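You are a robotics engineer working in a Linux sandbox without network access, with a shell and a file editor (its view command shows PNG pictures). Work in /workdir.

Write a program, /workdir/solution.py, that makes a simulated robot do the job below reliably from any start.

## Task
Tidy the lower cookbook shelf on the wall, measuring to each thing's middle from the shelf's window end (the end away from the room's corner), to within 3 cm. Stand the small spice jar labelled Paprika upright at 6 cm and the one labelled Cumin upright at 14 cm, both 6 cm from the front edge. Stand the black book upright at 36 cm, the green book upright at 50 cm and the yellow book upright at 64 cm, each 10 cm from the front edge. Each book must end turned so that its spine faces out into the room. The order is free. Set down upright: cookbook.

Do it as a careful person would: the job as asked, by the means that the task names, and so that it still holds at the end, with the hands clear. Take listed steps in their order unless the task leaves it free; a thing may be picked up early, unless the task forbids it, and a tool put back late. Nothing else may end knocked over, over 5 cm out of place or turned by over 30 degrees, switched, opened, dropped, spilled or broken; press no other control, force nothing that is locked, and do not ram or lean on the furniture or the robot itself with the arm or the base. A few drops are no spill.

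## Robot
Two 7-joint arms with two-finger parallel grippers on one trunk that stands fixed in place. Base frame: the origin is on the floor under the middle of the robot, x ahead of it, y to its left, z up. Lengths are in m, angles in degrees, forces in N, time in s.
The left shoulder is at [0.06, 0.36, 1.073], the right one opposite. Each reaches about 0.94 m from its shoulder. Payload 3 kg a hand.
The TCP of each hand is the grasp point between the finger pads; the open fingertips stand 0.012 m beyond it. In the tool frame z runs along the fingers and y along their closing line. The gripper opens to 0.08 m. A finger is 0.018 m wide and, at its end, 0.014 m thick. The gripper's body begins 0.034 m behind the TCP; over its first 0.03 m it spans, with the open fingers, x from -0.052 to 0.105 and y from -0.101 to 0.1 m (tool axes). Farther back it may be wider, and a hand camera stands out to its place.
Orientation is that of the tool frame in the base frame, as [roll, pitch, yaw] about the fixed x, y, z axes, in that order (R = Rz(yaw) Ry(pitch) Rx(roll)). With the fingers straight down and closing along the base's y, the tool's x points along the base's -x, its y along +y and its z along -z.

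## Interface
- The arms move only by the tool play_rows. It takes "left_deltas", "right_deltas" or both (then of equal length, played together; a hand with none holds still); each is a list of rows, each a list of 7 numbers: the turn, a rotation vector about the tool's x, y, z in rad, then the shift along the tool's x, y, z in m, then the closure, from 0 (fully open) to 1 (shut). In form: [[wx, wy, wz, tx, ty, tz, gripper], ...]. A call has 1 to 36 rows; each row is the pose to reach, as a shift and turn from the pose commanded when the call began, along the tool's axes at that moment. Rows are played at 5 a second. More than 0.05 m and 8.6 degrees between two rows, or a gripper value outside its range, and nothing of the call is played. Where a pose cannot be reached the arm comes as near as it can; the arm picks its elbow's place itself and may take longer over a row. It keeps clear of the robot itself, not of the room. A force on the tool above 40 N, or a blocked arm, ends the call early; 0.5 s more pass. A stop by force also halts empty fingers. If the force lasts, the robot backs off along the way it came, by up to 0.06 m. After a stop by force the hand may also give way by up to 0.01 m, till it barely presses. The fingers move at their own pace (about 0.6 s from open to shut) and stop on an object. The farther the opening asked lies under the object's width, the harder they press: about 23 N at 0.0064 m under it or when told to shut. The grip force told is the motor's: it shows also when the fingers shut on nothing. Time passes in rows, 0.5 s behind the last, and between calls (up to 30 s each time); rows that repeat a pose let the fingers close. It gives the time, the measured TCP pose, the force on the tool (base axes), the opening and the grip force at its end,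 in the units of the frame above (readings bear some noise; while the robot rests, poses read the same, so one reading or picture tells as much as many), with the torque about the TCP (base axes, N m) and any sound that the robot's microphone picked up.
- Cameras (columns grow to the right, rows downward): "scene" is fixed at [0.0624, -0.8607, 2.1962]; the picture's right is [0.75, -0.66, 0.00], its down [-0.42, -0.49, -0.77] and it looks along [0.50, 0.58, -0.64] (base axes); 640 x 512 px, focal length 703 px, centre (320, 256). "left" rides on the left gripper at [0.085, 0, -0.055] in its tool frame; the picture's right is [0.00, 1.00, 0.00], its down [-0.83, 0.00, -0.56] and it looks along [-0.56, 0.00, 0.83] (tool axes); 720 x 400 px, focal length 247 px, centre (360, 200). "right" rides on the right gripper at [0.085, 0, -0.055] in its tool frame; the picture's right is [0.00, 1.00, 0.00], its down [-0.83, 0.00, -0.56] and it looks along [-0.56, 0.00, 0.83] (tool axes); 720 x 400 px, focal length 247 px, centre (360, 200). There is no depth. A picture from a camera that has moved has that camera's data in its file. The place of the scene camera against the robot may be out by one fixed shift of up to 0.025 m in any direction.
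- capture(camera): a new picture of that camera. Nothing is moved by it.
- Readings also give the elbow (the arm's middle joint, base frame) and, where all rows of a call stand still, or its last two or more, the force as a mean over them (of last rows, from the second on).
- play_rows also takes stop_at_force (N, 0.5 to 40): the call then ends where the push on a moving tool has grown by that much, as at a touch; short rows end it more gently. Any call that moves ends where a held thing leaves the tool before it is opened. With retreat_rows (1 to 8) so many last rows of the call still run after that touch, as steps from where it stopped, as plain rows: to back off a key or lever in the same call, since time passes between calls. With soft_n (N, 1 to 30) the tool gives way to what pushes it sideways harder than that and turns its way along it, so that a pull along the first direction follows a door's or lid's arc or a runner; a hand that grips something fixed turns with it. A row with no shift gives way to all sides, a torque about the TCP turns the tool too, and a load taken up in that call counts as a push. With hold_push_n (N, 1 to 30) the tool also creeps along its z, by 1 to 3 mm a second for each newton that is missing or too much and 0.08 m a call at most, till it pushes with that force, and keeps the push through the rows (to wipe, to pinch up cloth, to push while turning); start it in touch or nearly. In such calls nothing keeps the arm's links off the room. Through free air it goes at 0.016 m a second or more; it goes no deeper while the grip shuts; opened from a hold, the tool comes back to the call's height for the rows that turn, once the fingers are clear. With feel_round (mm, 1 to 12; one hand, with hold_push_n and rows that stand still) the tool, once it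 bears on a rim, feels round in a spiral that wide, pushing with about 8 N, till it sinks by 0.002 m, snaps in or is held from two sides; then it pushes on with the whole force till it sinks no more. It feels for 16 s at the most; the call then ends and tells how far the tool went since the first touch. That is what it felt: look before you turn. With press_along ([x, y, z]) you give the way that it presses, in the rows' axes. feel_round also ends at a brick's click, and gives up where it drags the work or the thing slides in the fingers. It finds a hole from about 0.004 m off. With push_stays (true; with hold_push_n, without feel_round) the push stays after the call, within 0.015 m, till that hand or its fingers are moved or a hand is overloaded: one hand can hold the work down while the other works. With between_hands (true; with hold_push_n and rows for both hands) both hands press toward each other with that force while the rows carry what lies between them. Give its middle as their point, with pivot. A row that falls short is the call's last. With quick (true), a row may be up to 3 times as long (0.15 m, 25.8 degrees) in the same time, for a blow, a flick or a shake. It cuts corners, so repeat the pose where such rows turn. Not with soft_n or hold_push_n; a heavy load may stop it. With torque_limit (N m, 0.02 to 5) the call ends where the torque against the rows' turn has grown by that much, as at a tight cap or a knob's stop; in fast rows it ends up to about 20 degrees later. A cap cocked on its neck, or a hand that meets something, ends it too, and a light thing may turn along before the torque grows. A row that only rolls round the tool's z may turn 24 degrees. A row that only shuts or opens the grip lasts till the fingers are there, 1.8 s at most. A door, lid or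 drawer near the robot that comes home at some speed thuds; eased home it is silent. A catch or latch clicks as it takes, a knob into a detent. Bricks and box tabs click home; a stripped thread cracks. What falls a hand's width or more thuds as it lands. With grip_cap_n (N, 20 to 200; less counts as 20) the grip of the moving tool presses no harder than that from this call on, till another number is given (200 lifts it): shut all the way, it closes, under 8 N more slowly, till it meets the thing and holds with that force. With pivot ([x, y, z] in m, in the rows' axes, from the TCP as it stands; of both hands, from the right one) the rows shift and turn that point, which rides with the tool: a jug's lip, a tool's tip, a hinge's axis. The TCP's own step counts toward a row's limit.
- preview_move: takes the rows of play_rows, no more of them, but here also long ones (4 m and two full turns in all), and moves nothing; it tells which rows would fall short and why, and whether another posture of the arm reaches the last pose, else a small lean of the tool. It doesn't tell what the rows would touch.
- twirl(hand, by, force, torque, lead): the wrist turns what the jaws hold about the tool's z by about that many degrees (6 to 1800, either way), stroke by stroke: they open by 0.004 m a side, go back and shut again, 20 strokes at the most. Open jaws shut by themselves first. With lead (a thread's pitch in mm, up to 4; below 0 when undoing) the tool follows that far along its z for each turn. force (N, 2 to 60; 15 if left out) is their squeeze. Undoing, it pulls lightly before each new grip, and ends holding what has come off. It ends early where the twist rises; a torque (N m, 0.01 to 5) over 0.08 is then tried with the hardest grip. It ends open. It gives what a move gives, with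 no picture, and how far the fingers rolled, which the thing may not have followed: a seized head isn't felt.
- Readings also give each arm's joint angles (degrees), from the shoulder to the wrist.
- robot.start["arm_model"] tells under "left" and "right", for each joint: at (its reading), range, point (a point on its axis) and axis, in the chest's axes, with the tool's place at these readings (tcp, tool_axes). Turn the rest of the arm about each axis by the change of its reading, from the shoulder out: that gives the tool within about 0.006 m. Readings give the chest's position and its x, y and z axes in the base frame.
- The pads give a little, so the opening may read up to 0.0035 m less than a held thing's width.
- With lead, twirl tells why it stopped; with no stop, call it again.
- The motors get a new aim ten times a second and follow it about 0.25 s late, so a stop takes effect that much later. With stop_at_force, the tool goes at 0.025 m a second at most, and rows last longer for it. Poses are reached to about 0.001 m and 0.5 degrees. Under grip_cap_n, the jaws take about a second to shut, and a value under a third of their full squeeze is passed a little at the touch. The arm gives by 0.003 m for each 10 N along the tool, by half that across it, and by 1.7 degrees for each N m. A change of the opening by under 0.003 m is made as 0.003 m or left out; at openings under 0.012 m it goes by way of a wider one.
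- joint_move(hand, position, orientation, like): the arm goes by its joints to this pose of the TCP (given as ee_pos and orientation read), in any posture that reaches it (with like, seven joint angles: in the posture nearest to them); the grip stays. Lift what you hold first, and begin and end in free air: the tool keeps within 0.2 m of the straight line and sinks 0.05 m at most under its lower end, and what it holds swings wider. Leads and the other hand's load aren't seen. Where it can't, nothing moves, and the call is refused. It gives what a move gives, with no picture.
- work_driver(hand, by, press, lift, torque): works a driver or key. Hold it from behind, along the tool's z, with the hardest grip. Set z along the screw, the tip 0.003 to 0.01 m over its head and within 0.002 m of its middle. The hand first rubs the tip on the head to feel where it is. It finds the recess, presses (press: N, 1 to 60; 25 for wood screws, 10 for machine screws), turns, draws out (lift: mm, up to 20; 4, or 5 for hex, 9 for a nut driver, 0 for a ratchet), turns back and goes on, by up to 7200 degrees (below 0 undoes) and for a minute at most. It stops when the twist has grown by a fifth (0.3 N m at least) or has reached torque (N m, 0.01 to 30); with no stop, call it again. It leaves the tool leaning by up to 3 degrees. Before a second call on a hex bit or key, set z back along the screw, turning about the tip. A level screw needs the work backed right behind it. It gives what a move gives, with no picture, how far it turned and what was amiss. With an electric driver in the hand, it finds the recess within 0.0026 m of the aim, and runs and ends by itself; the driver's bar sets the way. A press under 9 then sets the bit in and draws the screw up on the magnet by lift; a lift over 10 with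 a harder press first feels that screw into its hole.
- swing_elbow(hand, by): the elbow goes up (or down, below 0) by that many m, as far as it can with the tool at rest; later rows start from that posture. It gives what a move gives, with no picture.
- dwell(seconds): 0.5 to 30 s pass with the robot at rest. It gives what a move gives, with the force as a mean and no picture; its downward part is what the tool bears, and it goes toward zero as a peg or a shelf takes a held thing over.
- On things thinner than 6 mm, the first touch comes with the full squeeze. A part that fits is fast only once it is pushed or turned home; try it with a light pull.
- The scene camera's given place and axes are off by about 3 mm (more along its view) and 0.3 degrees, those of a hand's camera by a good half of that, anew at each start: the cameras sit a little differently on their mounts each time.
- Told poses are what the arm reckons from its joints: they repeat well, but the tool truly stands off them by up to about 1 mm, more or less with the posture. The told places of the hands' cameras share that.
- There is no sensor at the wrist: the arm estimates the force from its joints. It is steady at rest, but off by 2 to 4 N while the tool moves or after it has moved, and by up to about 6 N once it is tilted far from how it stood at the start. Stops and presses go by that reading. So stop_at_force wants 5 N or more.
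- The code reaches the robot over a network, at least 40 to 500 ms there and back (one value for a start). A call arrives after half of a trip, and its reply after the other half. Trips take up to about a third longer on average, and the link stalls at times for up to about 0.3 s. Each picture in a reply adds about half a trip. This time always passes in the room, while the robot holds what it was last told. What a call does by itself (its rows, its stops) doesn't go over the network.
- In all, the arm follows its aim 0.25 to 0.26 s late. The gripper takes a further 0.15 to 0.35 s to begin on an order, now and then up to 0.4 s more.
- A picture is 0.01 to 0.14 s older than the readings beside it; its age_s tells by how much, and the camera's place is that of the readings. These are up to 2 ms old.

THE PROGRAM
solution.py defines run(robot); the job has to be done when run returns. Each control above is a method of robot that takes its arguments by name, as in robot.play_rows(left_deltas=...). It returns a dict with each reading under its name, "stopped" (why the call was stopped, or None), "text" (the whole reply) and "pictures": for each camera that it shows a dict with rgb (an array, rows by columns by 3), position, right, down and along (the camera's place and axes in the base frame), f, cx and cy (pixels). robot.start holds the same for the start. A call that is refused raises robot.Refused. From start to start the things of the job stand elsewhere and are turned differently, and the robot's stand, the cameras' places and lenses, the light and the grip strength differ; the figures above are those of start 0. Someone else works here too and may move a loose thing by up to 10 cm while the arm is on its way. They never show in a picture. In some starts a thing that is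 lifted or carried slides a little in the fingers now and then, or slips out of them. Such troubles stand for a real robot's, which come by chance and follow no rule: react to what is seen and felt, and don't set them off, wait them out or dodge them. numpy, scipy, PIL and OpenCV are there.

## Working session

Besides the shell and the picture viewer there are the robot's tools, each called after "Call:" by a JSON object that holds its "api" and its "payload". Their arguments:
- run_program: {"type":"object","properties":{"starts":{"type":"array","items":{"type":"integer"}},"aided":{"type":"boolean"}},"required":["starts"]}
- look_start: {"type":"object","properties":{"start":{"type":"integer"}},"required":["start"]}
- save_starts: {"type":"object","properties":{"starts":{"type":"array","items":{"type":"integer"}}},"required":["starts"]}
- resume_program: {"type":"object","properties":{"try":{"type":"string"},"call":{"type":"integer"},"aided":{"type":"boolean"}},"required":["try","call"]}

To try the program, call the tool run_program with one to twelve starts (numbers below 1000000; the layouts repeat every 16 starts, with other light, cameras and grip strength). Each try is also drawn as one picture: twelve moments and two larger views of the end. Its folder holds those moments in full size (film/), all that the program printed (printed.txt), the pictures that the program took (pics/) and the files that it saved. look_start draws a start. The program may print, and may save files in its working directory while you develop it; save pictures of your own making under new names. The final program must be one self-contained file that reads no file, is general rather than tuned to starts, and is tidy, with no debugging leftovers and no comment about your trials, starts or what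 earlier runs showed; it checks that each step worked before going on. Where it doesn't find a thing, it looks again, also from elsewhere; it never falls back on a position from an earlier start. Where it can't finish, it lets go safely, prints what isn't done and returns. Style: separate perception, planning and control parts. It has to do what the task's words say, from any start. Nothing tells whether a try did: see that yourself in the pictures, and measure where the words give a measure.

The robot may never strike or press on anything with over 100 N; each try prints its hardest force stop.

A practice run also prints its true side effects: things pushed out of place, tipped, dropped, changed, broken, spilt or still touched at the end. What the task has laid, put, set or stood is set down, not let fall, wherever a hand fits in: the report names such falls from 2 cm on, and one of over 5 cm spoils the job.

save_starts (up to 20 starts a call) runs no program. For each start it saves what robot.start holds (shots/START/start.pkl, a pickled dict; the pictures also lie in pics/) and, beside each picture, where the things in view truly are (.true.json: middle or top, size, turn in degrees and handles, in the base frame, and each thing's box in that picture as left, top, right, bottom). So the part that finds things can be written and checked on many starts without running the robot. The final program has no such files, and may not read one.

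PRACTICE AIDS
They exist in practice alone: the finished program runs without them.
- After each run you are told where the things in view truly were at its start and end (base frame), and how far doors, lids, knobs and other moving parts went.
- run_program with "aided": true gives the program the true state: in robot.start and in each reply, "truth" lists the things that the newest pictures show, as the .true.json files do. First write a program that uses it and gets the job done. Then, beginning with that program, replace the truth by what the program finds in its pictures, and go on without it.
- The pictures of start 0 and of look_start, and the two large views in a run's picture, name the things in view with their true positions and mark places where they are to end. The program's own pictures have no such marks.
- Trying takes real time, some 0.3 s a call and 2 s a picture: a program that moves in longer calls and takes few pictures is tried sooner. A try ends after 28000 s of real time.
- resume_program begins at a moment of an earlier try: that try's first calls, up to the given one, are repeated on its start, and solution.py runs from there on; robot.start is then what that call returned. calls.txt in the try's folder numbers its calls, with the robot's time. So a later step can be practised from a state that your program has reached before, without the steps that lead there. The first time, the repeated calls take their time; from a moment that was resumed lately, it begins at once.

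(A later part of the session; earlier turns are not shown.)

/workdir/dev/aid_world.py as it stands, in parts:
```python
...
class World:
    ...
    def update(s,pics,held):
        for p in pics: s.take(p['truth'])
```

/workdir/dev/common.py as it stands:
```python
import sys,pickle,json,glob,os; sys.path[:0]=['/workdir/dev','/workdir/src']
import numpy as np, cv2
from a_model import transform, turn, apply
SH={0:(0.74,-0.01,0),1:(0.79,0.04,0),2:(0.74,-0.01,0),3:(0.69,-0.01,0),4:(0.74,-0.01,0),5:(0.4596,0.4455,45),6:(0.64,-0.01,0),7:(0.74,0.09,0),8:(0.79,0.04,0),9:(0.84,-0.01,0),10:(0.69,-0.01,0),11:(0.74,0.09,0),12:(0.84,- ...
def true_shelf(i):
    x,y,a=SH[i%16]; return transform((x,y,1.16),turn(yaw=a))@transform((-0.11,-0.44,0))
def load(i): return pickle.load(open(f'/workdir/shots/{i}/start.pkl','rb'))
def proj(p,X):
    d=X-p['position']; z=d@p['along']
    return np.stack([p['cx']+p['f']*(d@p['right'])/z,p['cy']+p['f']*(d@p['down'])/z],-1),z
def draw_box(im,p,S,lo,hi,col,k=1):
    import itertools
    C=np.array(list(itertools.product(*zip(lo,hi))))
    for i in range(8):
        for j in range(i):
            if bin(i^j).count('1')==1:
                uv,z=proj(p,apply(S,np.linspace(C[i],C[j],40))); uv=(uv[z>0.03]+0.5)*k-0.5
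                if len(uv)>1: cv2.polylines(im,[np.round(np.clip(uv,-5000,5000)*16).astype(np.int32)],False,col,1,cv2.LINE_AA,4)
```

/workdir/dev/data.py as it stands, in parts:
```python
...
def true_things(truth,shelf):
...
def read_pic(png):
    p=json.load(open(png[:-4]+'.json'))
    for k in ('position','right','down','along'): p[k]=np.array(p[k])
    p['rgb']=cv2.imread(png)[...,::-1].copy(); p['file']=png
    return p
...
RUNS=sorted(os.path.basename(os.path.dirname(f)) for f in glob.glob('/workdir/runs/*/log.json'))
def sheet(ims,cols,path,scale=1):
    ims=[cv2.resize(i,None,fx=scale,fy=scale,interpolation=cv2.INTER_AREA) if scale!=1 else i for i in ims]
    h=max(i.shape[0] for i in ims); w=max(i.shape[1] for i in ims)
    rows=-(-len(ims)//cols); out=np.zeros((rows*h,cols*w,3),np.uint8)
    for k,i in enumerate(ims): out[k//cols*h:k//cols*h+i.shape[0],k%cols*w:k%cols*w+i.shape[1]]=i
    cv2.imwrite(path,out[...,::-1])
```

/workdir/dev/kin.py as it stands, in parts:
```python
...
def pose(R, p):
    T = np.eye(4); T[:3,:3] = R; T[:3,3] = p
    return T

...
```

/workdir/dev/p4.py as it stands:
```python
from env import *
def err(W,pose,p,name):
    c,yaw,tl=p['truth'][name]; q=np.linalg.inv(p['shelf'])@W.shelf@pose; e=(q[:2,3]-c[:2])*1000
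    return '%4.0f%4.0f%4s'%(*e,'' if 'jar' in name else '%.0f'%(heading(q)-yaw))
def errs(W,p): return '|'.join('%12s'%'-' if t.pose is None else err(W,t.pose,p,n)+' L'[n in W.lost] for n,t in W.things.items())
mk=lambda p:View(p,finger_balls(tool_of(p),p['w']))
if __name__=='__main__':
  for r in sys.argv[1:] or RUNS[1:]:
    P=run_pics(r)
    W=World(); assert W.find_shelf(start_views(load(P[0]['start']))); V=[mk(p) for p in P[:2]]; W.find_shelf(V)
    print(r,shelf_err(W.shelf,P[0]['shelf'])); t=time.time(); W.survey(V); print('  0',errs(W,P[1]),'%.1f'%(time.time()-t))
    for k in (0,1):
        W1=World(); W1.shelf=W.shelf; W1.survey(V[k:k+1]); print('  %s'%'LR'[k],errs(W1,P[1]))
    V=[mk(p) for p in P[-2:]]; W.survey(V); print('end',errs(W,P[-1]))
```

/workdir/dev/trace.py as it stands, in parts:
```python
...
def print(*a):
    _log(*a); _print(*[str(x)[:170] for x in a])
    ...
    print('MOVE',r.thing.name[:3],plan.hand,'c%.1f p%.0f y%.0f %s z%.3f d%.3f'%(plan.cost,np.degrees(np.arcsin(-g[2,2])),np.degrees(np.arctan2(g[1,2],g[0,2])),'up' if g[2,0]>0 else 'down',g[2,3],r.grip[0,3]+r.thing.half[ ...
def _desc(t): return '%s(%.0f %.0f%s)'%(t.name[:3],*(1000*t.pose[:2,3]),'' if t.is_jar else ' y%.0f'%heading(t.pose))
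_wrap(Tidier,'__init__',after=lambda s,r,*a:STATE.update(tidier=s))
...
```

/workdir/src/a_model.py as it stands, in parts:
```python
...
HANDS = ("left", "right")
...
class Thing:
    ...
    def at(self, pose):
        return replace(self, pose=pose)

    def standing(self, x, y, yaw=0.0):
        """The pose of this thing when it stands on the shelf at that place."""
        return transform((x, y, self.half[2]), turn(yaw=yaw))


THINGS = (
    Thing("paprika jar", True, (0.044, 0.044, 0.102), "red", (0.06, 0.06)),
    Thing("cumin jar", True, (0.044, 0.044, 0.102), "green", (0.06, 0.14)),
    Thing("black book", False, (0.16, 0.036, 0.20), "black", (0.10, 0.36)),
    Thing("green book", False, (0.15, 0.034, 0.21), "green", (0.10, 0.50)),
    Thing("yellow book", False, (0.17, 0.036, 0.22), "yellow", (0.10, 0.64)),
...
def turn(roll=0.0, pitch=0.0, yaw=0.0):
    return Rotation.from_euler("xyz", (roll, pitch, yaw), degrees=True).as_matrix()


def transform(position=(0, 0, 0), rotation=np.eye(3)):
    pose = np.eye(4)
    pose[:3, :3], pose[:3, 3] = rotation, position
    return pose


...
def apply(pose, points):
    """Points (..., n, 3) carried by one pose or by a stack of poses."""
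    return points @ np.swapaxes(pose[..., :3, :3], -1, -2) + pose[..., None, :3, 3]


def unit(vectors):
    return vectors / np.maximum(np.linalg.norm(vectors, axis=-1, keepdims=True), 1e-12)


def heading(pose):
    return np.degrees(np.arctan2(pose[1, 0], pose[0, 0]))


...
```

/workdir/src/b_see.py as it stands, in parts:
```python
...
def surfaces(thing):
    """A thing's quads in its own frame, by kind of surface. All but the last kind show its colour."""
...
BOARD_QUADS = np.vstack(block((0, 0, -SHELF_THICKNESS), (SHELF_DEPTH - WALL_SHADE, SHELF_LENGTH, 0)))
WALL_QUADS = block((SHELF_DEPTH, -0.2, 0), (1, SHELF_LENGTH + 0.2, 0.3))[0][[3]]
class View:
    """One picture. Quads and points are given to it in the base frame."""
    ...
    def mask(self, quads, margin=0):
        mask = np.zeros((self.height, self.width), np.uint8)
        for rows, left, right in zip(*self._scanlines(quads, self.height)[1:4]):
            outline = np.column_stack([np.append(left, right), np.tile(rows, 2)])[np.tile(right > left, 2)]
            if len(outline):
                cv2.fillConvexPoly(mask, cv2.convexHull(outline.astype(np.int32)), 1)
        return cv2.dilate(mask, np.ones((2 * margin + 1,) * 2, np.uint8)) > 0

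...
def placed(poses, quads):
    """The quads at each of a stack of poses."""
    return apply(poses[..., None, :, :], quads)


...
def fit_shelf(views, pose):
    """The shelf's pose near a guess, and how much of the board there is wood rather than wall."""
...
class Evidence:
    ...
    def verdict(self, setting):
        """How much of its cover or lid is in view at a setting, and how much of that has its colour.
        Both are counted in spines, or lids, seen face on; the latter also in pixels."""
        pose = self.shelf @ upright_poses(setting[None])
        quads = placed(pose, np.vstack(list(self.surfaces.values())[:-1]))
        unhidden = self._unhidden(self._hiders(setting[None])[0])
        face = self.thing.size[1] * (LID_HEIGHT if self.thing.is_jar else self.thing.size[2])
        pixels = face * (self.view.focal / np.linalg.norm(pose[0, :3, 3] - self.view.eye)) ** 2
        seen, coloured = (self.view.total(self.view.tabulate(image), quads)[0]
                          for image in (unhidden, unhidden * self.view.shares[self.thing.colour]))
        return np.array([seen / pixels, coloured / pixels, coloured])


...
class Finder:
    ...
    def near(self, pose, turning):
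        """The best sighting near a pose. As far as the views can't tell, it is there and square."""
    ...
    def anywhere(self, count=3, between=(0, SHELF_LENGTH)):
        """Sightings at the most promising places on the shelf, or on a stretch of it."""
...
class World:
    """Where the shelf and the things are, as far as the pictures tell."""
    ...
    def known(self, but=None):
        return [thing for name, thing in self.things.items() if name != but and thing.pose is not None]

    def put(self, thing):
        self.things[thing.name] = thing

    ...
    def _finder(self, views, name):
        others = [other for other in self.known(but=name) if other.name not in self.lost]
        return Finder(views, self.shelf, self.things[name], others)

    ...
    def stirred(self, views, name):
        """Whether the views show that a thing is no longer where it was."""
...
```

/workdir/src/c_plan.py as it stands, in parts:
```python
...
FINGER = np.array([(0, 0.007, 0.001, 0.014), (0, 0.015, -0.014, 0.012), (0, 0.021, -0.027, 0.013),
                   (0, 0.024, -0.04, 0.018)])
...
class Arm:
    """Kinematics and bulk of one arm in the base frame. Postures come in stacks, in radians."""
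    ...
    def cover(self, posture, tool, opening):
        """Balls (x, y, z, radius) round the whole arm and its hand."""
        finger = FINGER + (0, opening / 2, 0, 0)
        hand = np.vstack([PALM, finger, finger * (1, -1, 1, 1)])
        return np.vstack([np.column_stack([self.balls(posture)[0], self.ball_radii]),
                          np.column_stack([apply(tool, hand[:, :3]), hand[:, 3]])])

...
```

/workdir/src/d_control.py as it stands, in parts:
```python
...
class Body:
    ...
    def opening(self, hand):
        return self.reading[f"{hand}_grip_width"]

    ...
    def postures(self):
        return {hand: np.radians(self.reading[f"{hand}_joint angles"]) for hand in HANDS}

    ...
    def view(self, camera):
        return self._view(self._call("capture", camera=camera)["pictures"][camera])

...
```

View /workdir/runs/010_start4/film.png

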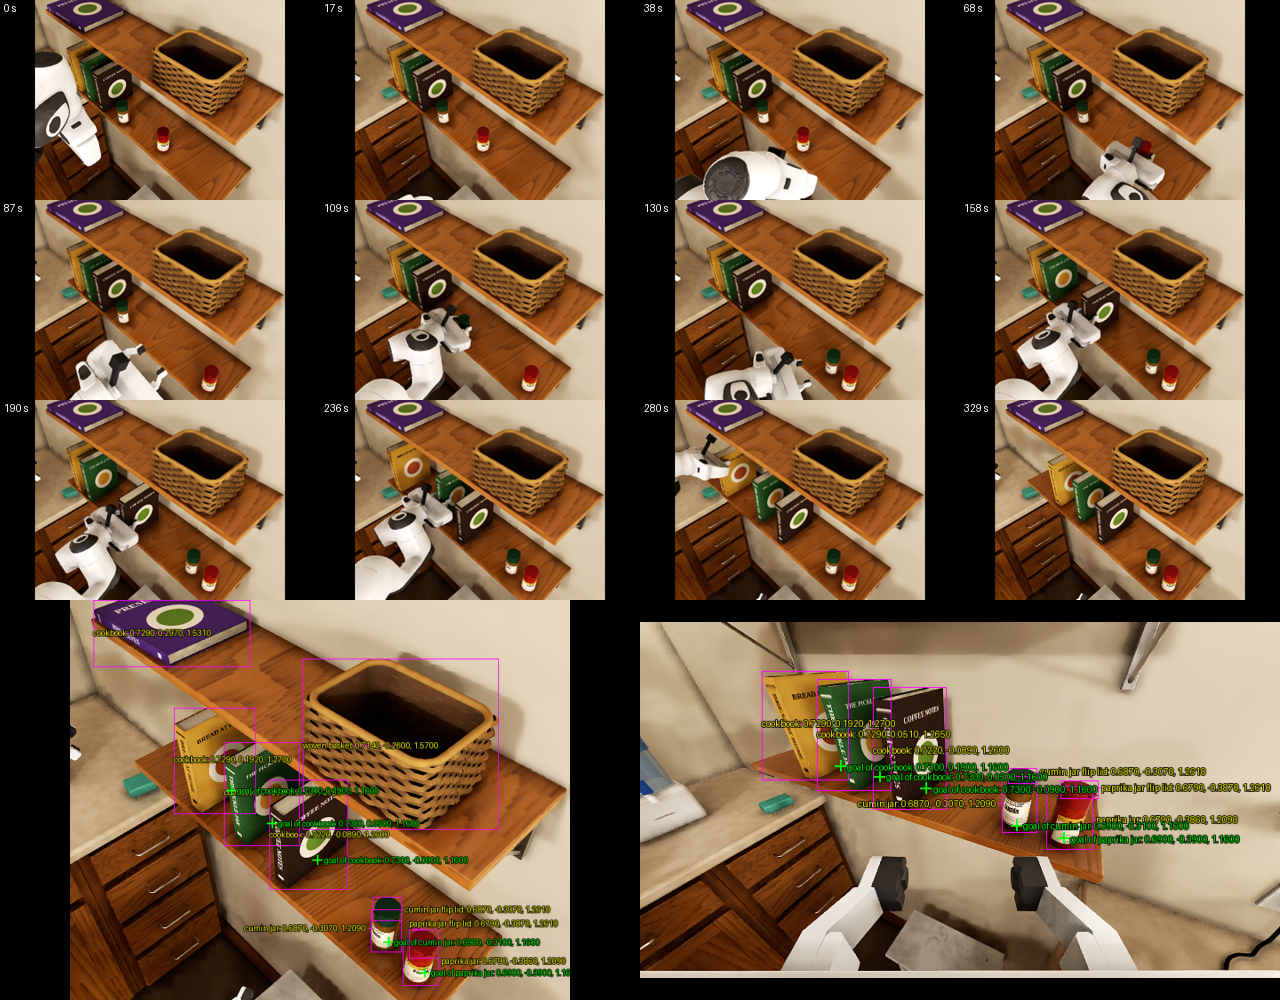

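```bash
cd /workdir; cat dev/data.py dev/env.py dev/p5.py
```

```text
import sys,json,glob,os,pickle,re
sys.path[:0]=['/workdir/dev','/workdir/src']
import numpy as np, cv2
from common import *
from a_model import *
def true_things(truth,shelf):
    out={}
    for t in truth:
        if 'centre' not in t or 'size' not in t: continue
        name=t['name']
        if name=='cookbook': name={0.2:'black book',0.21:'green book',0.22:'yellow book'}.get(t['size'][2])
        if name in [T.name for T in THINGS]:
            p=apply(np.linalg.inv(shelf),np.array([t['centre']]))[0]
            if p[2]>0.3: continue
            out[name]=(p,(t['yaw']+90-heading(shelf)+180)%360-180,t['tilt'])
    return out
def read_pic(png):
    p=json.load(open(png[:-4]+'.json'))
    for k in ('position','right','down','along'): p[k]=np.array(p[k])
    p['rgb']=cv2.imread(png)[...,::-1].copy(); p['file']=png
    return p
def run_pics(run):
    """pictures of a run in order, with truth"""
    start=int(re.search(r'start(\d+)',run).group(1)); S=true_shelf(start)
    log=json.load(open(f'/workdir/runs/{run}/log.json'))
    files=sorted(f for f in glob.glob(f'/workdir/runs/{run}/pics/*.png') if not os.path.basename(f).startswith('000'))
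    assert len(files)==len(log),(len(files),len(log))
    out=[]; state={}
    for f,e in zip(files,log):
        p=read_pic(f); assert np.abs(p['position']-e['pos']).max()<2e-4
        state={**state,**true_things(e['truth'],S)}
        p.update(cam=e['cam'],truth=dict(state),seen=list(true_things(e['truth'],S)),w=e['w'],gf=e['gf'],n=e['n'],shelf=S,start=start)
        out.append(p)
    return out
RUNS=sorted(os.path.basename(os.path.dirname(f)) for f in glob.glob('/workdir/runs/*/log.json'))
def sheet(ims,cols,path,scale=1):
    ims=[cv2.resize(i,None,fx=scale,fy=scale,interpolation=cv2.INTER_AREA) if scale!=1 else i for i in ims]
    h=max(i.shape[0] for i in ims); w=max(i.shape[1] for i in ims)
    rows=-(-len(ims)//cols); out=np.zeros((rows*h,cols*w,3),np.uint8)
    for k,i in enumerate(ims): out[k//cols*h:k//cols*h+i.shape[0],k%cols*w:k%cols*w+i.shape[1]]=i
    cv2.imwrite(path,out[...,::-1])
import sys; sys.path[:0]=['/workdir/dev','/workdir/src']
from data import *
import time
for f in ('a_model','b_see'):
    exec(compile(open(f'/workdir/src/{f}.py').read(),f,'exec'))
_W=World
def World(): return _W({t.name:t for t in THINGS},{t.name for t in THINGS})
def tool_of(p):
    R=np.array([p['right'],p['down'],p['along']]).T@np.array([[0,1,0],[-.829,0,-.559],[-.559,0,.829]])
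    return transform(p['position']-R@np.array([.085,0,-.055]),R)
def finger_balls(T,w):
    B=np.array([(0,.007,.001,.014),(0,.015,-.014,.012),(0,.021,-.027,.013),(0,.024,-.04,.018)])
    out=[]
    for s in (1,-1): out.append(np.column_stack([apply(T,(B[:,:3]+(0,w/2,0))*(1,s,1)),B[:,3]]))
    return np.vstack(out)
def true_pose(T,tr):
    c,yaw,tl=tr
    return transform(c+(0,0,T.half[2]-0.049 if T.is_jar else 0),turn(pitch=tl,yaw=0 if T.is_jar else yaw))
def outline(im,mask,col):
    cs,_=cv2.findContours(mask.astype(np.uint8),cv2.RETR_LIST,cv2.CHAIN_APPROX_NONE); cv2.drawContours(im,cs,-1,col,1)
CC={'green':(0,200,0),'red':(255,0,0),'wood':(150,80,30),'yellow':(255,255,0),'black':(0,0,120),'pale':(220,220,220)}
def class_image(v): return sum(v.shares[k][...,None]*np.array(c) for k,c in CC.items()).clip(0,255).astype(np.uint8)

def start_views(st):
    out=[]
    for c,p in st['pictures'].items():
        B=np.vstack([finger_balls(transform(st[h+'_ee_pos'],turn(*st[h+'_orientation'])),.08) for h in HANDS])
        out.append(View(p,B))
    return out
def shelf_err(S,T):
    d=np.linalg.inv(T)@S; m=apply(d,np.array([[.11,.44,0]]))[0]-(.11,.44,0)
    return np.append(m*1000,heading(d)).round(1)
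from p4 import *
def show(W,p,v,names,box=None,k=2):
    im=p['rgb'].copy(); ci=class_image(v); pts=[]
    for n in names:
        T=W.things[n]; pts.append(proj(p,apply(W.shelf@T.pose,box_surface(-T.half,T.half,.1)))[0])
    pts=np.vstack(pts); c=((pts.min(0)+pts.max(0))/2).astype(int); x0,y0=np.clip(c-(90,110),0,(540,180))
    out=[]
    for a in (im,ci):
        a=cv2.resize(a,None,fx=k,fy=k,interpolation=cv2.INTER_CUBIC)
        for n in names:
            T=W.things[n]; draw_box(a,{**p,'cx':p['cx']-.5,'cy':p['cy']-.5},W.shelf@T.pose,-T.half,T.half,(255,0,255),k)
        out.append(a[y0*k:(y0+220)*k,x0*k:(x0+180)*k])
    return out
if __name__=='__main__':
  ims=[]
  for r,sl,n in (('009_start1',slice(-2,None),'black book'),('009_start6',slice(-2,None),'black book'),('009_start12',slice(0,2),'green book')):
    P=run_pics(r); W=World(); W.find_shelf(start_views(load(P[0]['start']))); W.find_shelf([mk(p) for p in P[:2]])
    V=[mk(p) for p in P[sl]]; W.survey(V); print(errs(W,P[sl][1]))
    for p,v in zip(P[sl],V): ims+=show(W,p,v,[n])
  sheet(ims,4,'/workdir/view/a.png')
```

```bash
cd /workdir; cat > dev/replay.py <<'EOF'
"""Rebuild the program's views from a run folder (needs log.json)."""
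import sys; sys.path[:0]=['/workdir/dev']
from data import *
import time
for f in ('a_model','b_see','c_plan'):
    exec(compile(open(f'/workdir/src/{f}.py').read(),f,'exec'))
_arms={}
def arms():
    if not _arms:
        s=load(0); _arms.update({h:Arm(s,h) for h in HANDS})
    return _arms
def fresh(): return World({t.name:t for t in THINGS},{t.name for t in THINGS})
def pics(run):
    log=json.load(open(f'/workdir/runs/{run}/log.json'))
    files=sorted(f for f in glob.glob(f'/workdir/runs/{run}/pics/*.png') if not os.path.basename(f).startswith('000'))
    start=int(re.search(r'start(\d+)',run).group(1))
    try: S=true_shelf(start)
    except Exception: S=true_shelf(start%16)
    out={}; state={}
    for f,e in zip(files,log):
        state={**state,**true_things(e['truth'],S)}
        out[e['n']]=dict(e,file=f,true=dict(state),S=S)
    return out
def view_of(e):
    p=read_pic(e['file']); r=e['reading']; assert np.abs(p['position']-e['pos']).max()<2e-4
    B=np.vstack([arms()[h].cover(np.radians(r[h+'_joint angles']),transform(r[h+'_ee_pos'],turn(*r[h+'_orientation'])),r[h+'_grip_width']) for h in HANDS])
    v=View(p,B); v.p=p; return v
def world_of(e):
    w=fresh(); w.shelf=np.array(e['shelf'])
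    for n,P in e['things'].items(): w.put(w.things[n].at(np.array(P))); w.lost.discard(n)
    return w
CC={'green':(0,200,0),'red':(255,0,0),'wood':(150,80,30),'yellow':(255,255,0),'black':(0,0,120),'pale':(220,220,220)}
def class_image(v): return (sum(v.shares[k][...,None]*np.array(c) for k,c in CC.items())*(0.5+0.5*v.clear[...,None])).clip(0,255).astype(np.uint8)
def overlay(v,w,classes=False):
    a=class_image(v) if classes else v.p['rgb'].copy()
    q={**v.p,'cx':v.p['cx']-.5,'cy':v.p['cy']-.5}
    for T in w.known(): draw_box(a,q,w.shelf@T.pose,-T.half,T.half,(255,0,255),1)
    draw_box(a,q,w.shelf,np.array((0,0,-.018)),np.array((.22,.88,0)),(0,255,255),1)
    return a
def desc(t): return '%s(%.0f %.0f%s)'%(t.name[:3],*(1000*t.pose[:2,3]),'' if t.is_jar else ' y%.0f'%heading(t.pose))
def sdesc(s): return '(%.0f %.0f y%.0f) gain %.0f sight %.2f match %.2f nov %.2f'%(*(1000*s.pose[:2,3]),heading(s.pose),s.gain,s.sight,s.match,s.novelty)
def shelf_err(S,T):
    d=np.linalg.inv(T)@S; m=apply(d,np.array([[.11,.44,0]]))[0]-(.11,.44,0)
    return np.append(m*1000,heading(d)).round(1)
EOF
cat > dev/q1.py <<'EOF'
from replay import *
P=pics('010_start4'); V=[view_of(P[n]) for n in (5,6)]
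w=fresh(); w.shelf=np.array(P[10]['shelf']); print(shelf_err(w.shelf,P[10]['S']))
for T in 2*sorted(THINGS,key=lambda t:t.is_jar):
    f=w._finder(V,T.name); ss=f.anywhere()
    for s in ss: print(T.name,sdesc(s))
    best=max((s for s in ss if s.convincing),key=lambda s:s.gain,default=None)
    if best: w.put(T.at(best.pose)); w.lost.discard(T.name)
sheet([overlay(v,w,c) for c in (False,True) for v in V],2,'/workdir/view/a.png')
EOF
python3 dev/q1.py
```

```text
[-2.6  2.4  0.   0.2]
black book (90 601 y-1) gain 3675 sight 8.96 match 0.55 nov 0.43
black book (90 602 y-1) gain 3675 sight 8.96 match 0.55 nov 0.43
black book (78 602 y-29) gain 2642 sight 8.80 match 0.50 nov 0.35
green book (83 688 y0) gain 6614 sight 9.45 match 0.49 nov 0.88
green book (77 677 y-15) gain 6410 sight 9.61 match 0.48 nov 0.86
green book (81 676 y-15) gain 6407 sight 9.57 match 0.49 nov 0.85
yellow book (91 780 y-0) gain 8122 sight 12.24 match 0.48 nov 0.73
yellow book (93 797 y18) gain 7661 sight 11.09 match 0.53 nov 0.74
yellow book (94 780 y-1) gain 8124 sight 12.20 match 0.49 nov 0.73
paprika jar (50 275 y0) gain 966 sight 4.17 match 0.67 nov 1.26
cumin jar (25 690 y0) gain 1246 sight 4.73 match 0.89 nov 1.02
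cumin jar (31 488 y0) gain 794 sight 3.95 match 0.82 nov 0.89
cumin jar (26 689 y0) gain 1244 sight 4.72 match 0.89 nov 1.02
black book (90 601 y-1) gain 3637 sight 8.96 match 0.55 nov 0.43
black book (90 602 y-1) gain 3637 sight 8.96 match 0.55 nov 0.43
black book (84 601 y-29) gain 2489 sight 8.69 match 0.51 nov 0.33
green book (85 687 y-0) gain 3300 sight 7.05 match 0.39 nov 0.80
green book (86 687 y-0) gain 3301 sight 7.07 match 0.39 nov 0.80
green book (75 658 y-31) gain 3065 sight 9.45 match 0.41 nov 0.56
yellow book (91 780 y-0) gain 8001 sight 10.82 match 0.52 nov 0.74
yellow book (93 797 y18) gain 7538 sight 9.64 match 0.57 nov 0.74
yellow book (94 780 y-1) gain 8004 sight 10.78 match 0.52 nov 0.74
paprika jar (50 275 y0) gain 966 sight 4.17 match 0.67 nov 1.26
cumin jar (27 689 y0) gain 1204 sight 4.71 match 0.90 nov 0.99
cumin jar (31 488 y0) gain 794 sight 3.95 match 0.82 nov 0.89
cumin jar (28 689 y0) gain 1201 sight 4.69 match 0.90 nov 1.00
```

View /workdir/view/a.png

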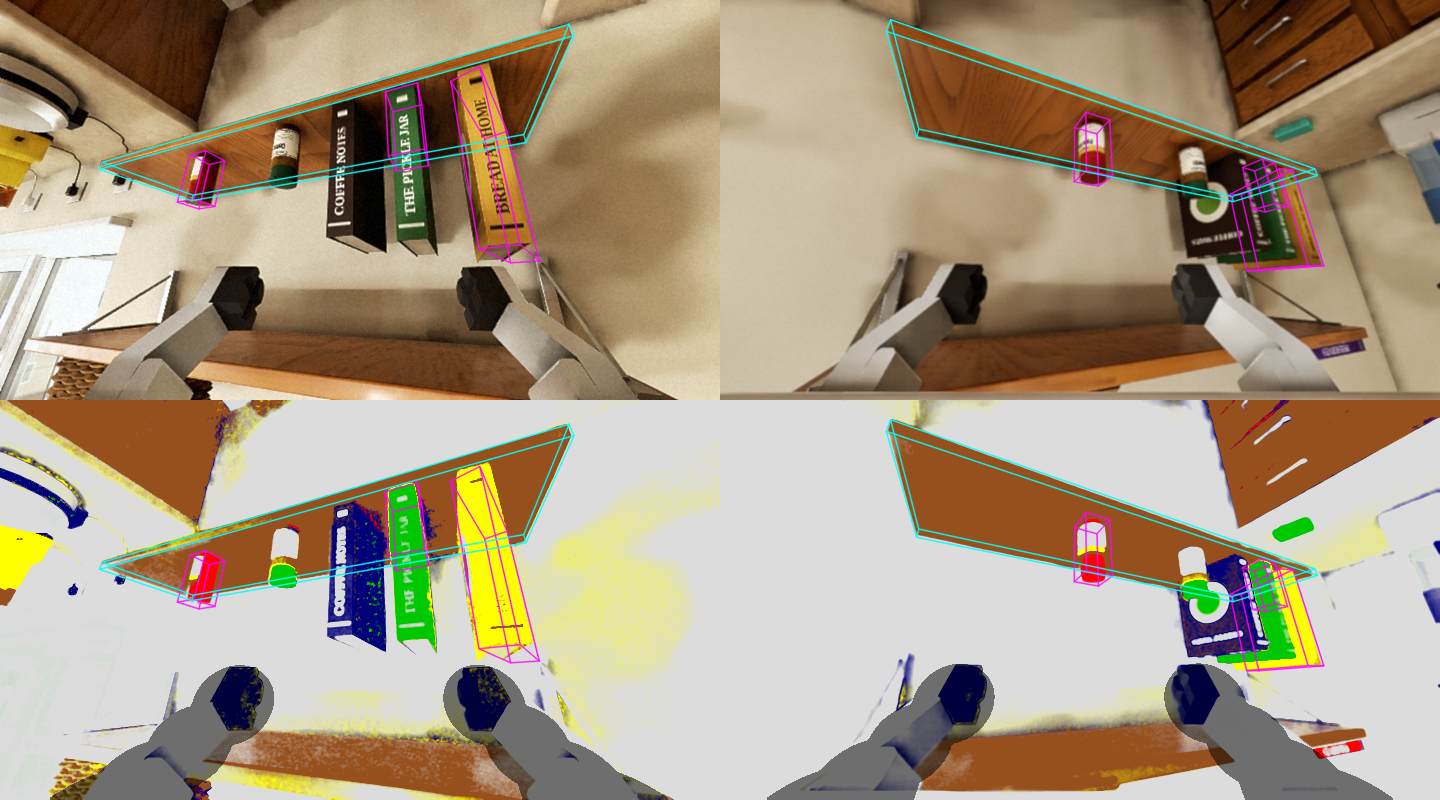

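```bash
cd /workdir; cat > dev/q2.py <<'EOF'
from replay import *
run=sys.argv[1]; ns=[int(a) for a in sys.argv[2].split(',')]; name=[t.name for t in THINGS if t.name.startswith(sys.argv[3])][0]
P=pics(run); V=[view_of(P[n]) for n in ns]; w=world_of(P[ns[-1]])
print([desc(t) for t in w.known()], shelf_err(w.shelf,P[ns[0]]['S']))
f=w._finder(V,name); T=w.things[name]
print('here',sdesc(f.at(T.pose))); print('near',sdesc(f.near(T.pose,False)))
for s in f.anywhere(1,between=T.pose[1,3]+np.array([-.11,.11])): print('any',sdesc(s))
print('stirred',w.stirred(V,name))
sheet([overlay(v,w,c) for c in (False,True) for v in V],len(V),'/workdir/view/a.png')
EOF
python3 dev/q2.py 010_start4 82,83 cum
```

```text
['pap(52 61)', 'cum(60 141)', 'bla(78 417 y0)', 'gre(85 688 y0)', 'yel(96 780 y-1)'] [-2.6  2.4  0.   0.2]
here (60 141 y0) gain -107 sight 1.42 match 0.26 nov -2.30
near (55 141 y0) gain -69 sight 1.42 match 0.31 nov -1.24
stirred True
```

View /workdir/view/a.png

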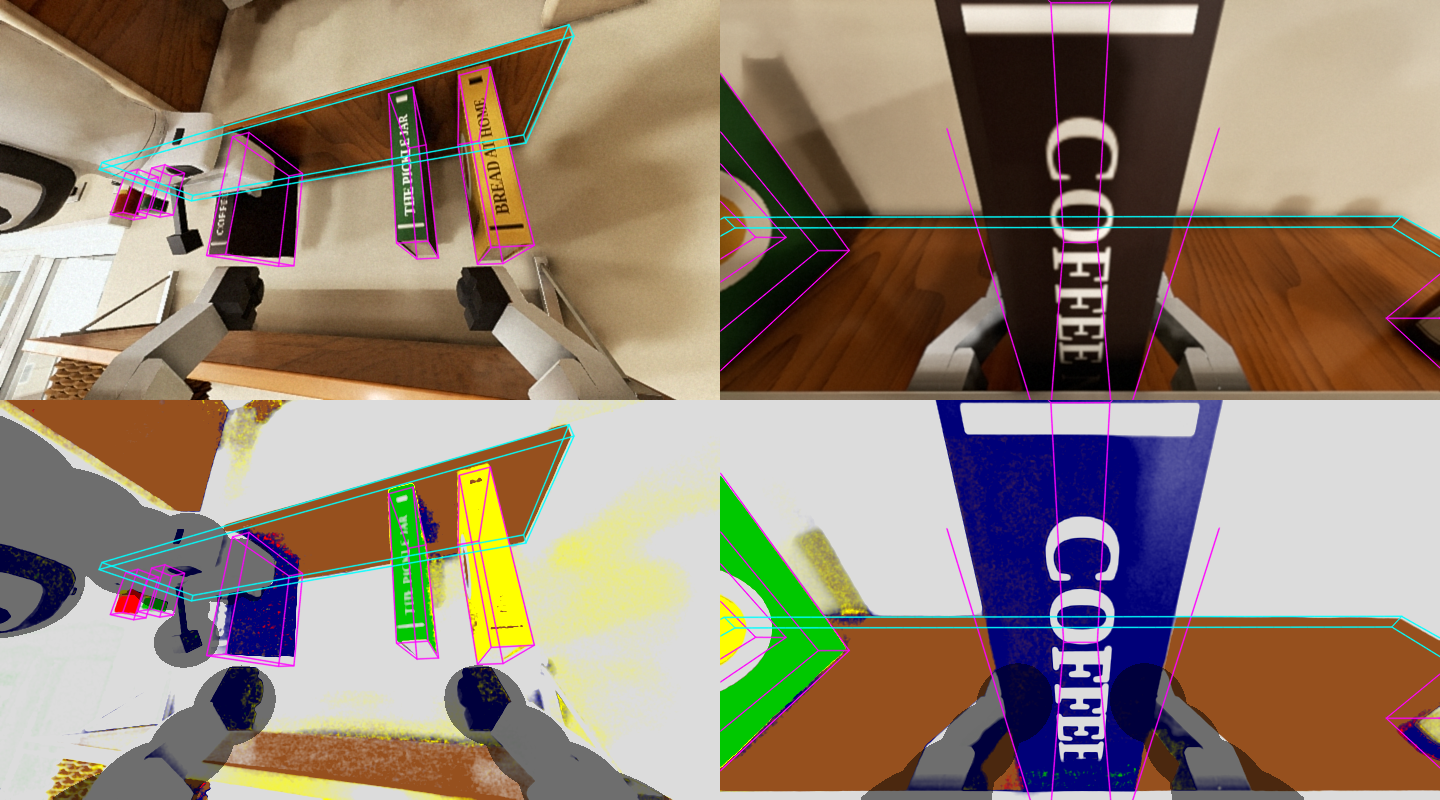

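```bash
cd /workdir; python3 - <<'EOF'
p='src/b_see.py'; s=open(p).read()
old="""        pixels = face * (self.view.focal / np.linalg.norm(pose[0, :3, 3] - self.view.eye)) ** 2
"""
new="""        offset = pose[0, :3, 3] - self.view.eye
        stretch = max(unit(offset) @ self.view.axes[2], 0.4) ** -3     # toward the picture's edge
        pixels = face * stretch * (self.view.focal / np.linalg.norm(offset)) ** 2
"""
assert old in s; open(p,'w').write(s.replace(old,new))
EOF
cat dev/p4.py dev/p7.py; cut -c1-150 runs/010_start4/trace.txt | grep -B3 SURVEY | grep -v play_ | cut -c1-100;  cut -c1-150 runs/010_start7/trace.txt | grep -B3 SURVEY | grep -v play_| cut -c1-100
```

```text
from env import *
def err(W,pose,p,name):
    c,yaw,tl=p['truth'][name]; q=np.linalg.inv(p['shelf'])@W.shelf@pose; e=(q[:2,3]-c[:2])*1000
    return '%4.0f%4.0f%4s'%(*e,'' if 'jar' in name else '%.0f'%(heading(q)-yaw))
def errs(W,p): return '|'.join('%12s'%'-' if t.pose is None else err(W,t.pose,p,n)+' L'[n in W.lost] for n,t in W.things.items())
mk=lambda p:View(p,finger_balls(tool_of(p),p['w']))
if __name__=='__main__':
  for r in sys.argv[1:] or RUNS[1:]:
    P=run_pics(r)
    W=World(); assert W.find_shelf(start_views(load(P[0]['start']))); V=[mk(p) for p in P[:2]]; W.find_shelf(V)
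    print(r,shelf_err(W.shelf,P[0]['shelf'])); t=time.time(); W.survey(V); print('  0',errs(W,P[1]),'%.1f'%(time.time()-t))
    for k in (0,1):
        W1=World(); W1.shelf=W.shelf; W1.survey(V[k:k+1]); print('  %s'%'LR'[k],errs(W1,P[1]))
    V=[mk(p) for p in P[-2:]]; W.survey(V); print('end',errs(W,P[-1]))
from p4 import *
# false alarms and detection of moved things, in single close views
rng=np.random.default_rng(0); miss=[]; n_false=n_all=0
for r in sys.argv[1:] or RUNS[1:]:
    P=run_pics(r); W=World(); W.find_shelf(start_views(load(P[0]['start']))); V=[mk(p) for p in P[:2]]; W.find_shelf(V); W.survey(V); print(r)
    for k,p in enumerate(P[2:-2],2):
        tool=np.linalg.inv(W.shelf)@tool_of(p); held=None
        for n,T in W.things.items():
            c,yaw,tl=p['truth'][n]
            if np.linalg.norm(T.pose[:2,3]-c[:2])>0.006: W.things[n]=T.at(T.standing(*(c[:2]+rng.normal(0,.002,2))))
        target=min(W.things,key=lambda n:abs(W.things[n].pose[1,3]-tool[1,3]))
        v=mk(p)
        if p['gf']>5:
            T=W.things[target]; keep=T; W.things[target]=T.at(shifted(T.pose,(0,0,.012))); held=target
        al=[n for n in W.things if n!=held and W.stirred([v],n)]; n_all+=1
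        if al: print('  false alarm',k,al,'held',held,'x%.2f'%tool[0,3]); n_false+=1
        if held: W.things[held]=keep
        else:
            keep=W.things[target]
            if tool[0,3]>0 and not W.things[target].is_jar: continue
            if not W.align([v],target,0.012): print('  align failed',k,target,'x%.2f'%tool[0,3])
            good=W.things[target]
            for d in (0.018,0.03,0.06,0.1):
                a=rng.uniform(0,6.28); W.things[target]=keep.at(shifted(good.pose,(d*np.cos(a)*.6,d*np.sin(a),0)))
                if apart(W.things[target].pose,good.pose)>0.016 and W.align([v],target,0.012): print('  missed',k,target,d,round(np.degrees(a)),'x%.2f'%tool[0,3],err(W,W.things[target].pose,p,target))
            W.things[target]=keep
print(n_false,n_all)
   5 pic left pap(0.052 0.280 0.049 y69 t0) cum(0.035 0.488 0.049 y9 t0) bla(0.085 0.603 0.100 y0 t0
   6 pic right
SURVEY pap(50 275) cum(27 689) yel(93 797 y18) black book green book
--
   10 pic right
SURVEY pap(51 277) cum(37 485) bla(91 602 y0) gre(85 688 y0) yel(96 780 y-1)
--
   89 pic left bla(0.065 0.417 0.100 y0 t0)
   90 pic right
SURVEY pap(49 62) cum(56 142) bla(68 416 y1) gre(85 688 y0) yel(95 779 y-1)
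--
   183 pic left
   184 pic right
SURVEY pap(49 62) cum(56 142) bla(104 367 y1) gre(100 498 y2) yel(100 640 y1)
   5 pic left pap(0.078 0.338 0.049 y-5 t0) cum(0.096 0.498 0.049 y-135 t0) bla(0.085 0.603 0.100 y0
   6 pic right
SURVEY pap(75 337) cum(92 499) bla(84 601 y0) gre(77 686 y0) yel(86 777 y0)
--
   153 pic left
   154 pic right
SURVEY pap(58 63) cum(60 140) bla(101 362 y1) gre(94 497 y0) yel(94 636 y-1)
```

```bash
cd /workdir; cat >> dev/replay.py <<'EOF'
def tool_of(p):
    R=np.array([p['right'],p['down'],p['along']]).T@np.array([[0,1,0],[-.829,0,-.559],[-.559,0,.829]])
    return transform(p['position']-R@np.array([.085,0,-.055]),R)
_view_of=view_of
def view_of(e):
    if 'reading' in e: return _view_of(e)
    p=read_pic(e['file']); f=FINGER+(0,e['w']/2,0,0); f=np.vstack([f,f*(1,-1,1,1)])
    v=View(p,np.column_stack([apply(tool_of(p),f[:,:3]),f[:,3]])); v.p=p; return v
def survey_pairs(run):
    P=pics(run); ns=sorted(P)
    if 'reading' not in P[ns[0]]: return P,[ns[:2],ns[-2:]]
    L=open(f'/workdir/runs/{run}/trace.txt').read().split('\n'); out=[]
    for i,l in enumerate(L):
        if l.startswith('SURVEY') and 'pic left' in L[i-2]: out.append([int(L[i-2].split()[0]),int(L[i-1].split()[0])])
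    return P,out
def true_world(e,shelf):
    w=fresh(); w.shelf=shelf; D=np.linalg.inv(shelf)@e['S']
    for n,(c,yaw,tl) in e['true'].items():
        T=w.things[n]; w.put(T.at(D@T.standing(*c[:2],0 if T.is_jar else yaw))); w.lost.discard(n)
    return w
def errs(w,e):
    out=[]
    for n,T in w.things.items():
        if T.pose is None or n not in e['true']: out.append('%13s'%'-'); continue
        c,yaw,tl=e['true'][n]; q=np.linalg.inv(e['S'])@w.shelf@T.pose; d=(q[:2,3]-c[:2])*1000
        out.append('%4.0f%4.0f%4s'%(*d,'' if T.is_jar else '%.0f'%(heading(q)-yaw))+' L'[n in w.lost])
    return '|'.join(out)
EOF
cat > dev/q3.py <<'EOF'
from replay import *
for run in sys.argv[1:] or RUNS[1:]:
    P,pairs=survey_pairs(run); V=[view_of(P[n]) for n in pairs[0]]; S=fit_shelf(V,P[pairs[0][0]]['S'])[0]
    for pr in pairs:
        V=[view_of(P[n]) for n in pr]; e=P[pr[1]]; w=true_world(e,S); row=[]
        for n,T in w.things.items():
            f=w._finder(V,n); t=f.near(T.pose,True)
            ss=[s for s in f.anywhere(2,between=(0,T.pose[1,3]-.06))] if T.pose[1,3]>.1 else []
            ss+=f.anywhere(2,between=(T.pose[1,3]+.06,1))
            ss=[s for s in ss if abs(s.pose[1,3]-T.pose[1,3])>.05 and s.sight>.6]
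            b=max(ss,key=lambda s:s.match,default=None)
            row.append('%4.1f %.2f %.2f'%(t.sight,t.match,t.novelty)+(' /%.2f %.2f'%(b.match,b.novelty) if b else ' /         '))
        print(run[-8:].rjust(8),' | '.join(row))
EOF
time python3 dev/q3.py
```

```text
8_start5  3.2 0.82 1.44 /          |  3.2 0.92 0.80 /          |  6.3 0.73 0.47 /          |  2.8 0.91 0.97 /0.63 0.72 |  3.1 0.92 0.79 /0.55 0.39
8_start5  3.1 0.78 1.27 /          |  3.3 0.86 0.81 /          |  6.7 0.76 0.51 /          |  6.4 0.86 0.95 /          |  5.0 0.85 0.79 /         
9_start1  3.0 0.71 0.96 /          |  3.0 0.86 0.87 /          |  6.8 0.71 0.48 /          |  2.9 0.90 0.97 /0.68 0.75 |  3.4 0.93 0.80 /0.59 0.38
9_start1  2.8 0.78 1.03 /          |  3.0 0.81 0.83 /          |  6.9 0.72 0.49 /          |  6.6 0.85 0.95 /          |  5.2 0.87 0.79 /         
_start11  3.0 0.74 1.65 /          |  2.8 0.90 0.44 /          |  6.1 0.79 0.53 /          |  3.1 0.87 0.96 /0.63 0.68 |  3.5 0.89 0.80 /0.57 0.34
_start11  2.9 0.77 1.78 /          |  3.1 0.78 0.84 /          |  6.9 0.78 0.53 /          |  6.4 0.86 0.96 /          |  5.2 0.86 0.80 /         
_start12  3.1 0.76 1.48 /          |  3.1 0.88 0.59 /          |  6.3 0.76 0.49 /          |  2.9 0.88 0.95 /0.66 0.71 |  3.4 0.89 0.79 /0.54 0.29
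_start12  2.0 0.85 1.66 /          |  3.4 0.82 0.73 /          |  7.0 0.74 0.53 /          |  5.5 0.84 0.96 /          |  4.6 0.89 0.79 /0.53 0.35
9_start2  3.1 0.79 1.52 /          |  3.1 0.86 0.85 /          |  6.8 0.77 0.51 /          |  2.9 0.91 0.98 /0.64 0.69 |  3.4 0.88 0.80 /         
9_start2  2.7 0.76 1.22 /          |  3.0 0.80 0.73 /          |  6.9 0.78 0.52 /          |  6.5 0.86 0.95 /          |  5.2 0.78 0.77 /         
9_start3  3.0 0.81 1.84 /          |  3.0 0.88 0.88 /          |  6.7 0.70 0.46 /          |  3.0 0.92 0.98 /0.65 0.69 |  3.4 0.90 0.79 /         
9_start3  2.8 0.84 1.90 /          |  3.0 0.82 0.81 /          |  6.8 0.76 0.53 /          |  6.5 0.86 0.95 /          |  5.2 0.79 0.77 /         
9_start6  3.0 0.73 1.19 /          |  3.0 0.84 0.78 /          |  6.7 0.75 0.52 /          |  2.8 0.88 0.96 /0.62 0.71 |  3.3 0.89 0.79 /         
9_start6  2.8 0.74 1.09 /          |  3.0 0.79 0.78 /          |  6.8 0.76 0.52 /          |  6.5 0.87 0.94 /          |  5.1 0.90 0.79 /         
0_start4  3.1 0.70 1.26 /          |  3.1 0.85 0.64 /          |  6.3 0.62 0.42 /          |  3.0 0.87 0.96 /0.70 0.77 |  3.3 0.92 0.79 /         
0_start4  3.1 0.77 1.12 /          |  3.1 0.75 0.76 /0.73 0.27 |  7.8 0.64 0.42 /0.56 0.18 |  6.0 0.78 0.89 /          |  3.4 0.94 0.79 /         
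0_start4  3.1 0.77 1.14 /          |  3.1 0.76 0.77 /          |  6.7 0.71 0.45 /          |  6.4 0.86 0.94 /          |  5.3 0.84 0.79 /         
0_start7  3.0 0.84 0.91 /          |  3.0 0.85 0.73 /          |  6.6 0.68 0.46 /          |  2.9 0.87 0.98 /0.69 0.77 |  3.3 0.86 0.81 /0.55 0.40
0_start7  2.8 0.70 0.98 /          |  3.0 0.76 0.71 /          |  6.8 0.66 0.44 /          |  6.5 0.83 0.94 /          |  5.1 0.82 0.78 /         
real	0m38.562s
user	0m39.412s
sys	0m0.184s
```

```bash
cd /workdir; cat > dev/q4.py <<'EOF'
from replay import *
for run in sys.argv[1:] or RUNS[1:]:
    P,pairs=survey_pairs(run); V=[view_of(P[n]) for n in pairs[0]]; S=fit_shelf(V,P[pairs[0][0]]['S'])[0]
    pr=pairs[-1]
    for n in pr:
        v=view_of(P[n]); w=true_world(P[pr[1]],S)
        r,g,b=cv2.split(np.log(cv2.GaussianBlur(v.p['rgb'].astype(np.float32),(0,0),.7)+8)); warm,sunny=r-g,g-b
        T=w.things['black book']; m=v.mask(placed(S@T.pose,surfaces(T)['black cover']))
        oth=np.zeros_like(m)
        for O in w.known():
            for q in surfaces(O).values():
                k=v.mask(placed(S@O.pose,q),3); 
                if O is not T and abs(O.pose[1,3]-apply(np.linalg.inv(S),v.eye[None])[0,1])<abs(T.pose[1,3]-apply(np.linalg.inv(S),v.eye[None])[0,1]): m&=~k
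                oth|=k
        m=cv2.erode(m.astype(np.uint8),np.ones((5,5)))>0; m&=(r<4.6)&(warm>-.05)
        bo=(cv2.erode(v.mask(placed(S,BOARD_QUADS)).astype(np.uint8),np.ones((5,5)))>0)&~oth&(v.clear>0); bd=bo&(r<4.4)
        wa=v.mask(placed(S,WALL_QUADS))&~oth&(v.clear>0)
        q=lambda a,m:'%5.2f%5.2f%5.2f'%tuple(np.percentile(a[m],(10,50,90))) if m.sum()>20 else ' '*15
        print(run[-8:].rjust(8),P[n]['cam'][0],'blk r',q(r,m),'su',q(sunny,m),'wa',q(warm,m),'| darkwood %4d su'%bd.sum(),q(sunny,bd),'wa',q(warm,bd),'| wall %.2f %.2f %.2f'%(np.median(r[wa]),np.median(sunny[wa]),np.median(warm[wa])))
EOF
time python3 dev/q4.py
```

```text
8_start5 l blk r  2.39 2.50 2.75 su -0.03 0.06 0.14 wa  0.10 0.18 0.29 | darkwood 4538 su  0.58 0.94 1.08 wa  0.63 0.69 0.80 | wall 5.07 0.24 0.14
8_start5 r blk r  3.59 3.76 3.97 su  0.22 0.30 0.39 wa  0.43 0.52 0.60 | darkwood  214 su  0.79 0.93 1.16 wa  0.64 0.70 0.83 | wall 5.45 0.18 0.12
9_start1 l blk r  2.36 2.51 2.67 su -0.03 0.06 0.17 wa  0.09 0.19 0.30 | darkwood 1740 su  0.60 0.92 1.17 wa  0.56 0.68 0.80 | wall 4.99 0.30 0.16
9_start1 r blk r  3.32 3.66 3.89 su  0.25 0.35 0.41 wa  0.31 0.49 0.56 | darkwood  714 su  0.77 0.90 1.18 wa  0.57 0.61 0.66 | wall 5.31 0.16 0.07
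_start11 l blk r  2.36 2.53 3.55 su -0.01 0.08 0.18 wa  0.08 0.20 0.31 | darkwood 2410 su  0.46 0.94 1.18 wa  0.66 0.75 0.84 | wall 4.95 0.26 0.17
_start11 r blk r  3.17 3.45 3.64 su  0.19 0.26 0.32 wa  0.38 0.54 0.60 | darkwood 2553 su  0.80 0.96 1.17 wa  0.59 0.65 0.74 | wall 5.18 0.14 0.09
_start12 l blk r  2.40 2.55 2.90 su  0.04 0.10 0.15 wa  0.09 0.17 0.31 | darkwood 2230 su  0.73 0.89 1.06 wa  0.62 0.68 0.77 | wall 5.27 0.16 0.10
_start12 r blk r  3.71 3.87 3.98 su  0.27 0.32 0.37 wa  0.39 0.46 0.53 | darkwood  447 su  0.82 1.01 1.19 wa  0.65 0.74 0.84 | wall 5.45 0.15 0.10
9_start2 l blk r  2.58 2.71 2.80 su  0.04 0.09 0.14 wa  0.23 0.31 0.36 | darkwood 1624 su  0.46 0.85 1.08 wa  0.64 0.74 0.87 | wall 5.11 0.27 0.19
9_start2 r blk r  3.19 3.54 3.69 su  0.19 0.32 0.37 wa  0.40 0.50 0.57 | darkwood  277 su  0.87 1.01 1.21 wa  0.60 0.65 0.70 | wall 5.20 0.16 0.10
9_start3 l blk r  2.61 2.78 3.17 su  0.06 0.15 0.26 wa  0.25 0.36 0.52 | darkwood 1626 su  0.63 0.91 1.09 wa  0.65 0.75 0.88 | wall 5.16 0.26 0.17
9_start3 r blk r  3.60 3.98 4.04 su  0.22 0.27 0.33 wa  0.42 0.48 0.54 | darkwood   59 su  0.87 0.93 1.04 wa  0.66 0.68 0.71 | wall 5.33 0.11 0.08
9_start6 l blk r  2.36 2.56 3.85 su -0.08 0.03 0.14 wa  0.06 0.16 0.27 | darkwood 3486 su  0.42 0.80 1.04 wa  0.52 0.66 0.80 | wall 5.01 0.22 0.12
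9_start6 r blk r  3.27 3.56 3.76 su  0.17 0.28 0.34 wa  0.34 0.49 0.55 | darkwood 1429 su  0.80 0.92 1.15 wa  0.59 0.65 0.71 | wall 5.19 0.15 0.09
0_start4 l blk r  2.45 2.73 3.06 su  0.00 0.12 0.26 wa  0.14 0.29 0.45 | darkwood 1858 su  0.53 0.92 1.16 wa  0.64 0.75 0.87 | wall 5.16 0.29 0.15
0_start4 r blk r  3.66 3.93 4.08 su  0.28 0.37 0.43 wa  0.33 0.46 0.52 | darkwood   72 su  0.77 0.85 1.24 wa  0.60 0.63 0.67 | wall 5.36 0.15 0.08
0_start7 l blk r  2.41 2.59 2.90 su  0.00 0.10 0.18 wa  0.10 0.24 0.36 | darkwood 1233 su  0.60 0.92 1.13 wa  0.70 0.78 0.88 | wall 5.03 0.30 0.21
0_start7 r blk r  3.43 3.72 3.88 su  0.29 0.40 0.46 wa  0.38 0.50 0.56 | darkwood  173 su  1.07 1.17 1.29 wa  0.67 0.70 0.73 | wall 5.35 0.22 0.12
real	0m2.111s
user	0m2.671s
sys	0m0.125s
```

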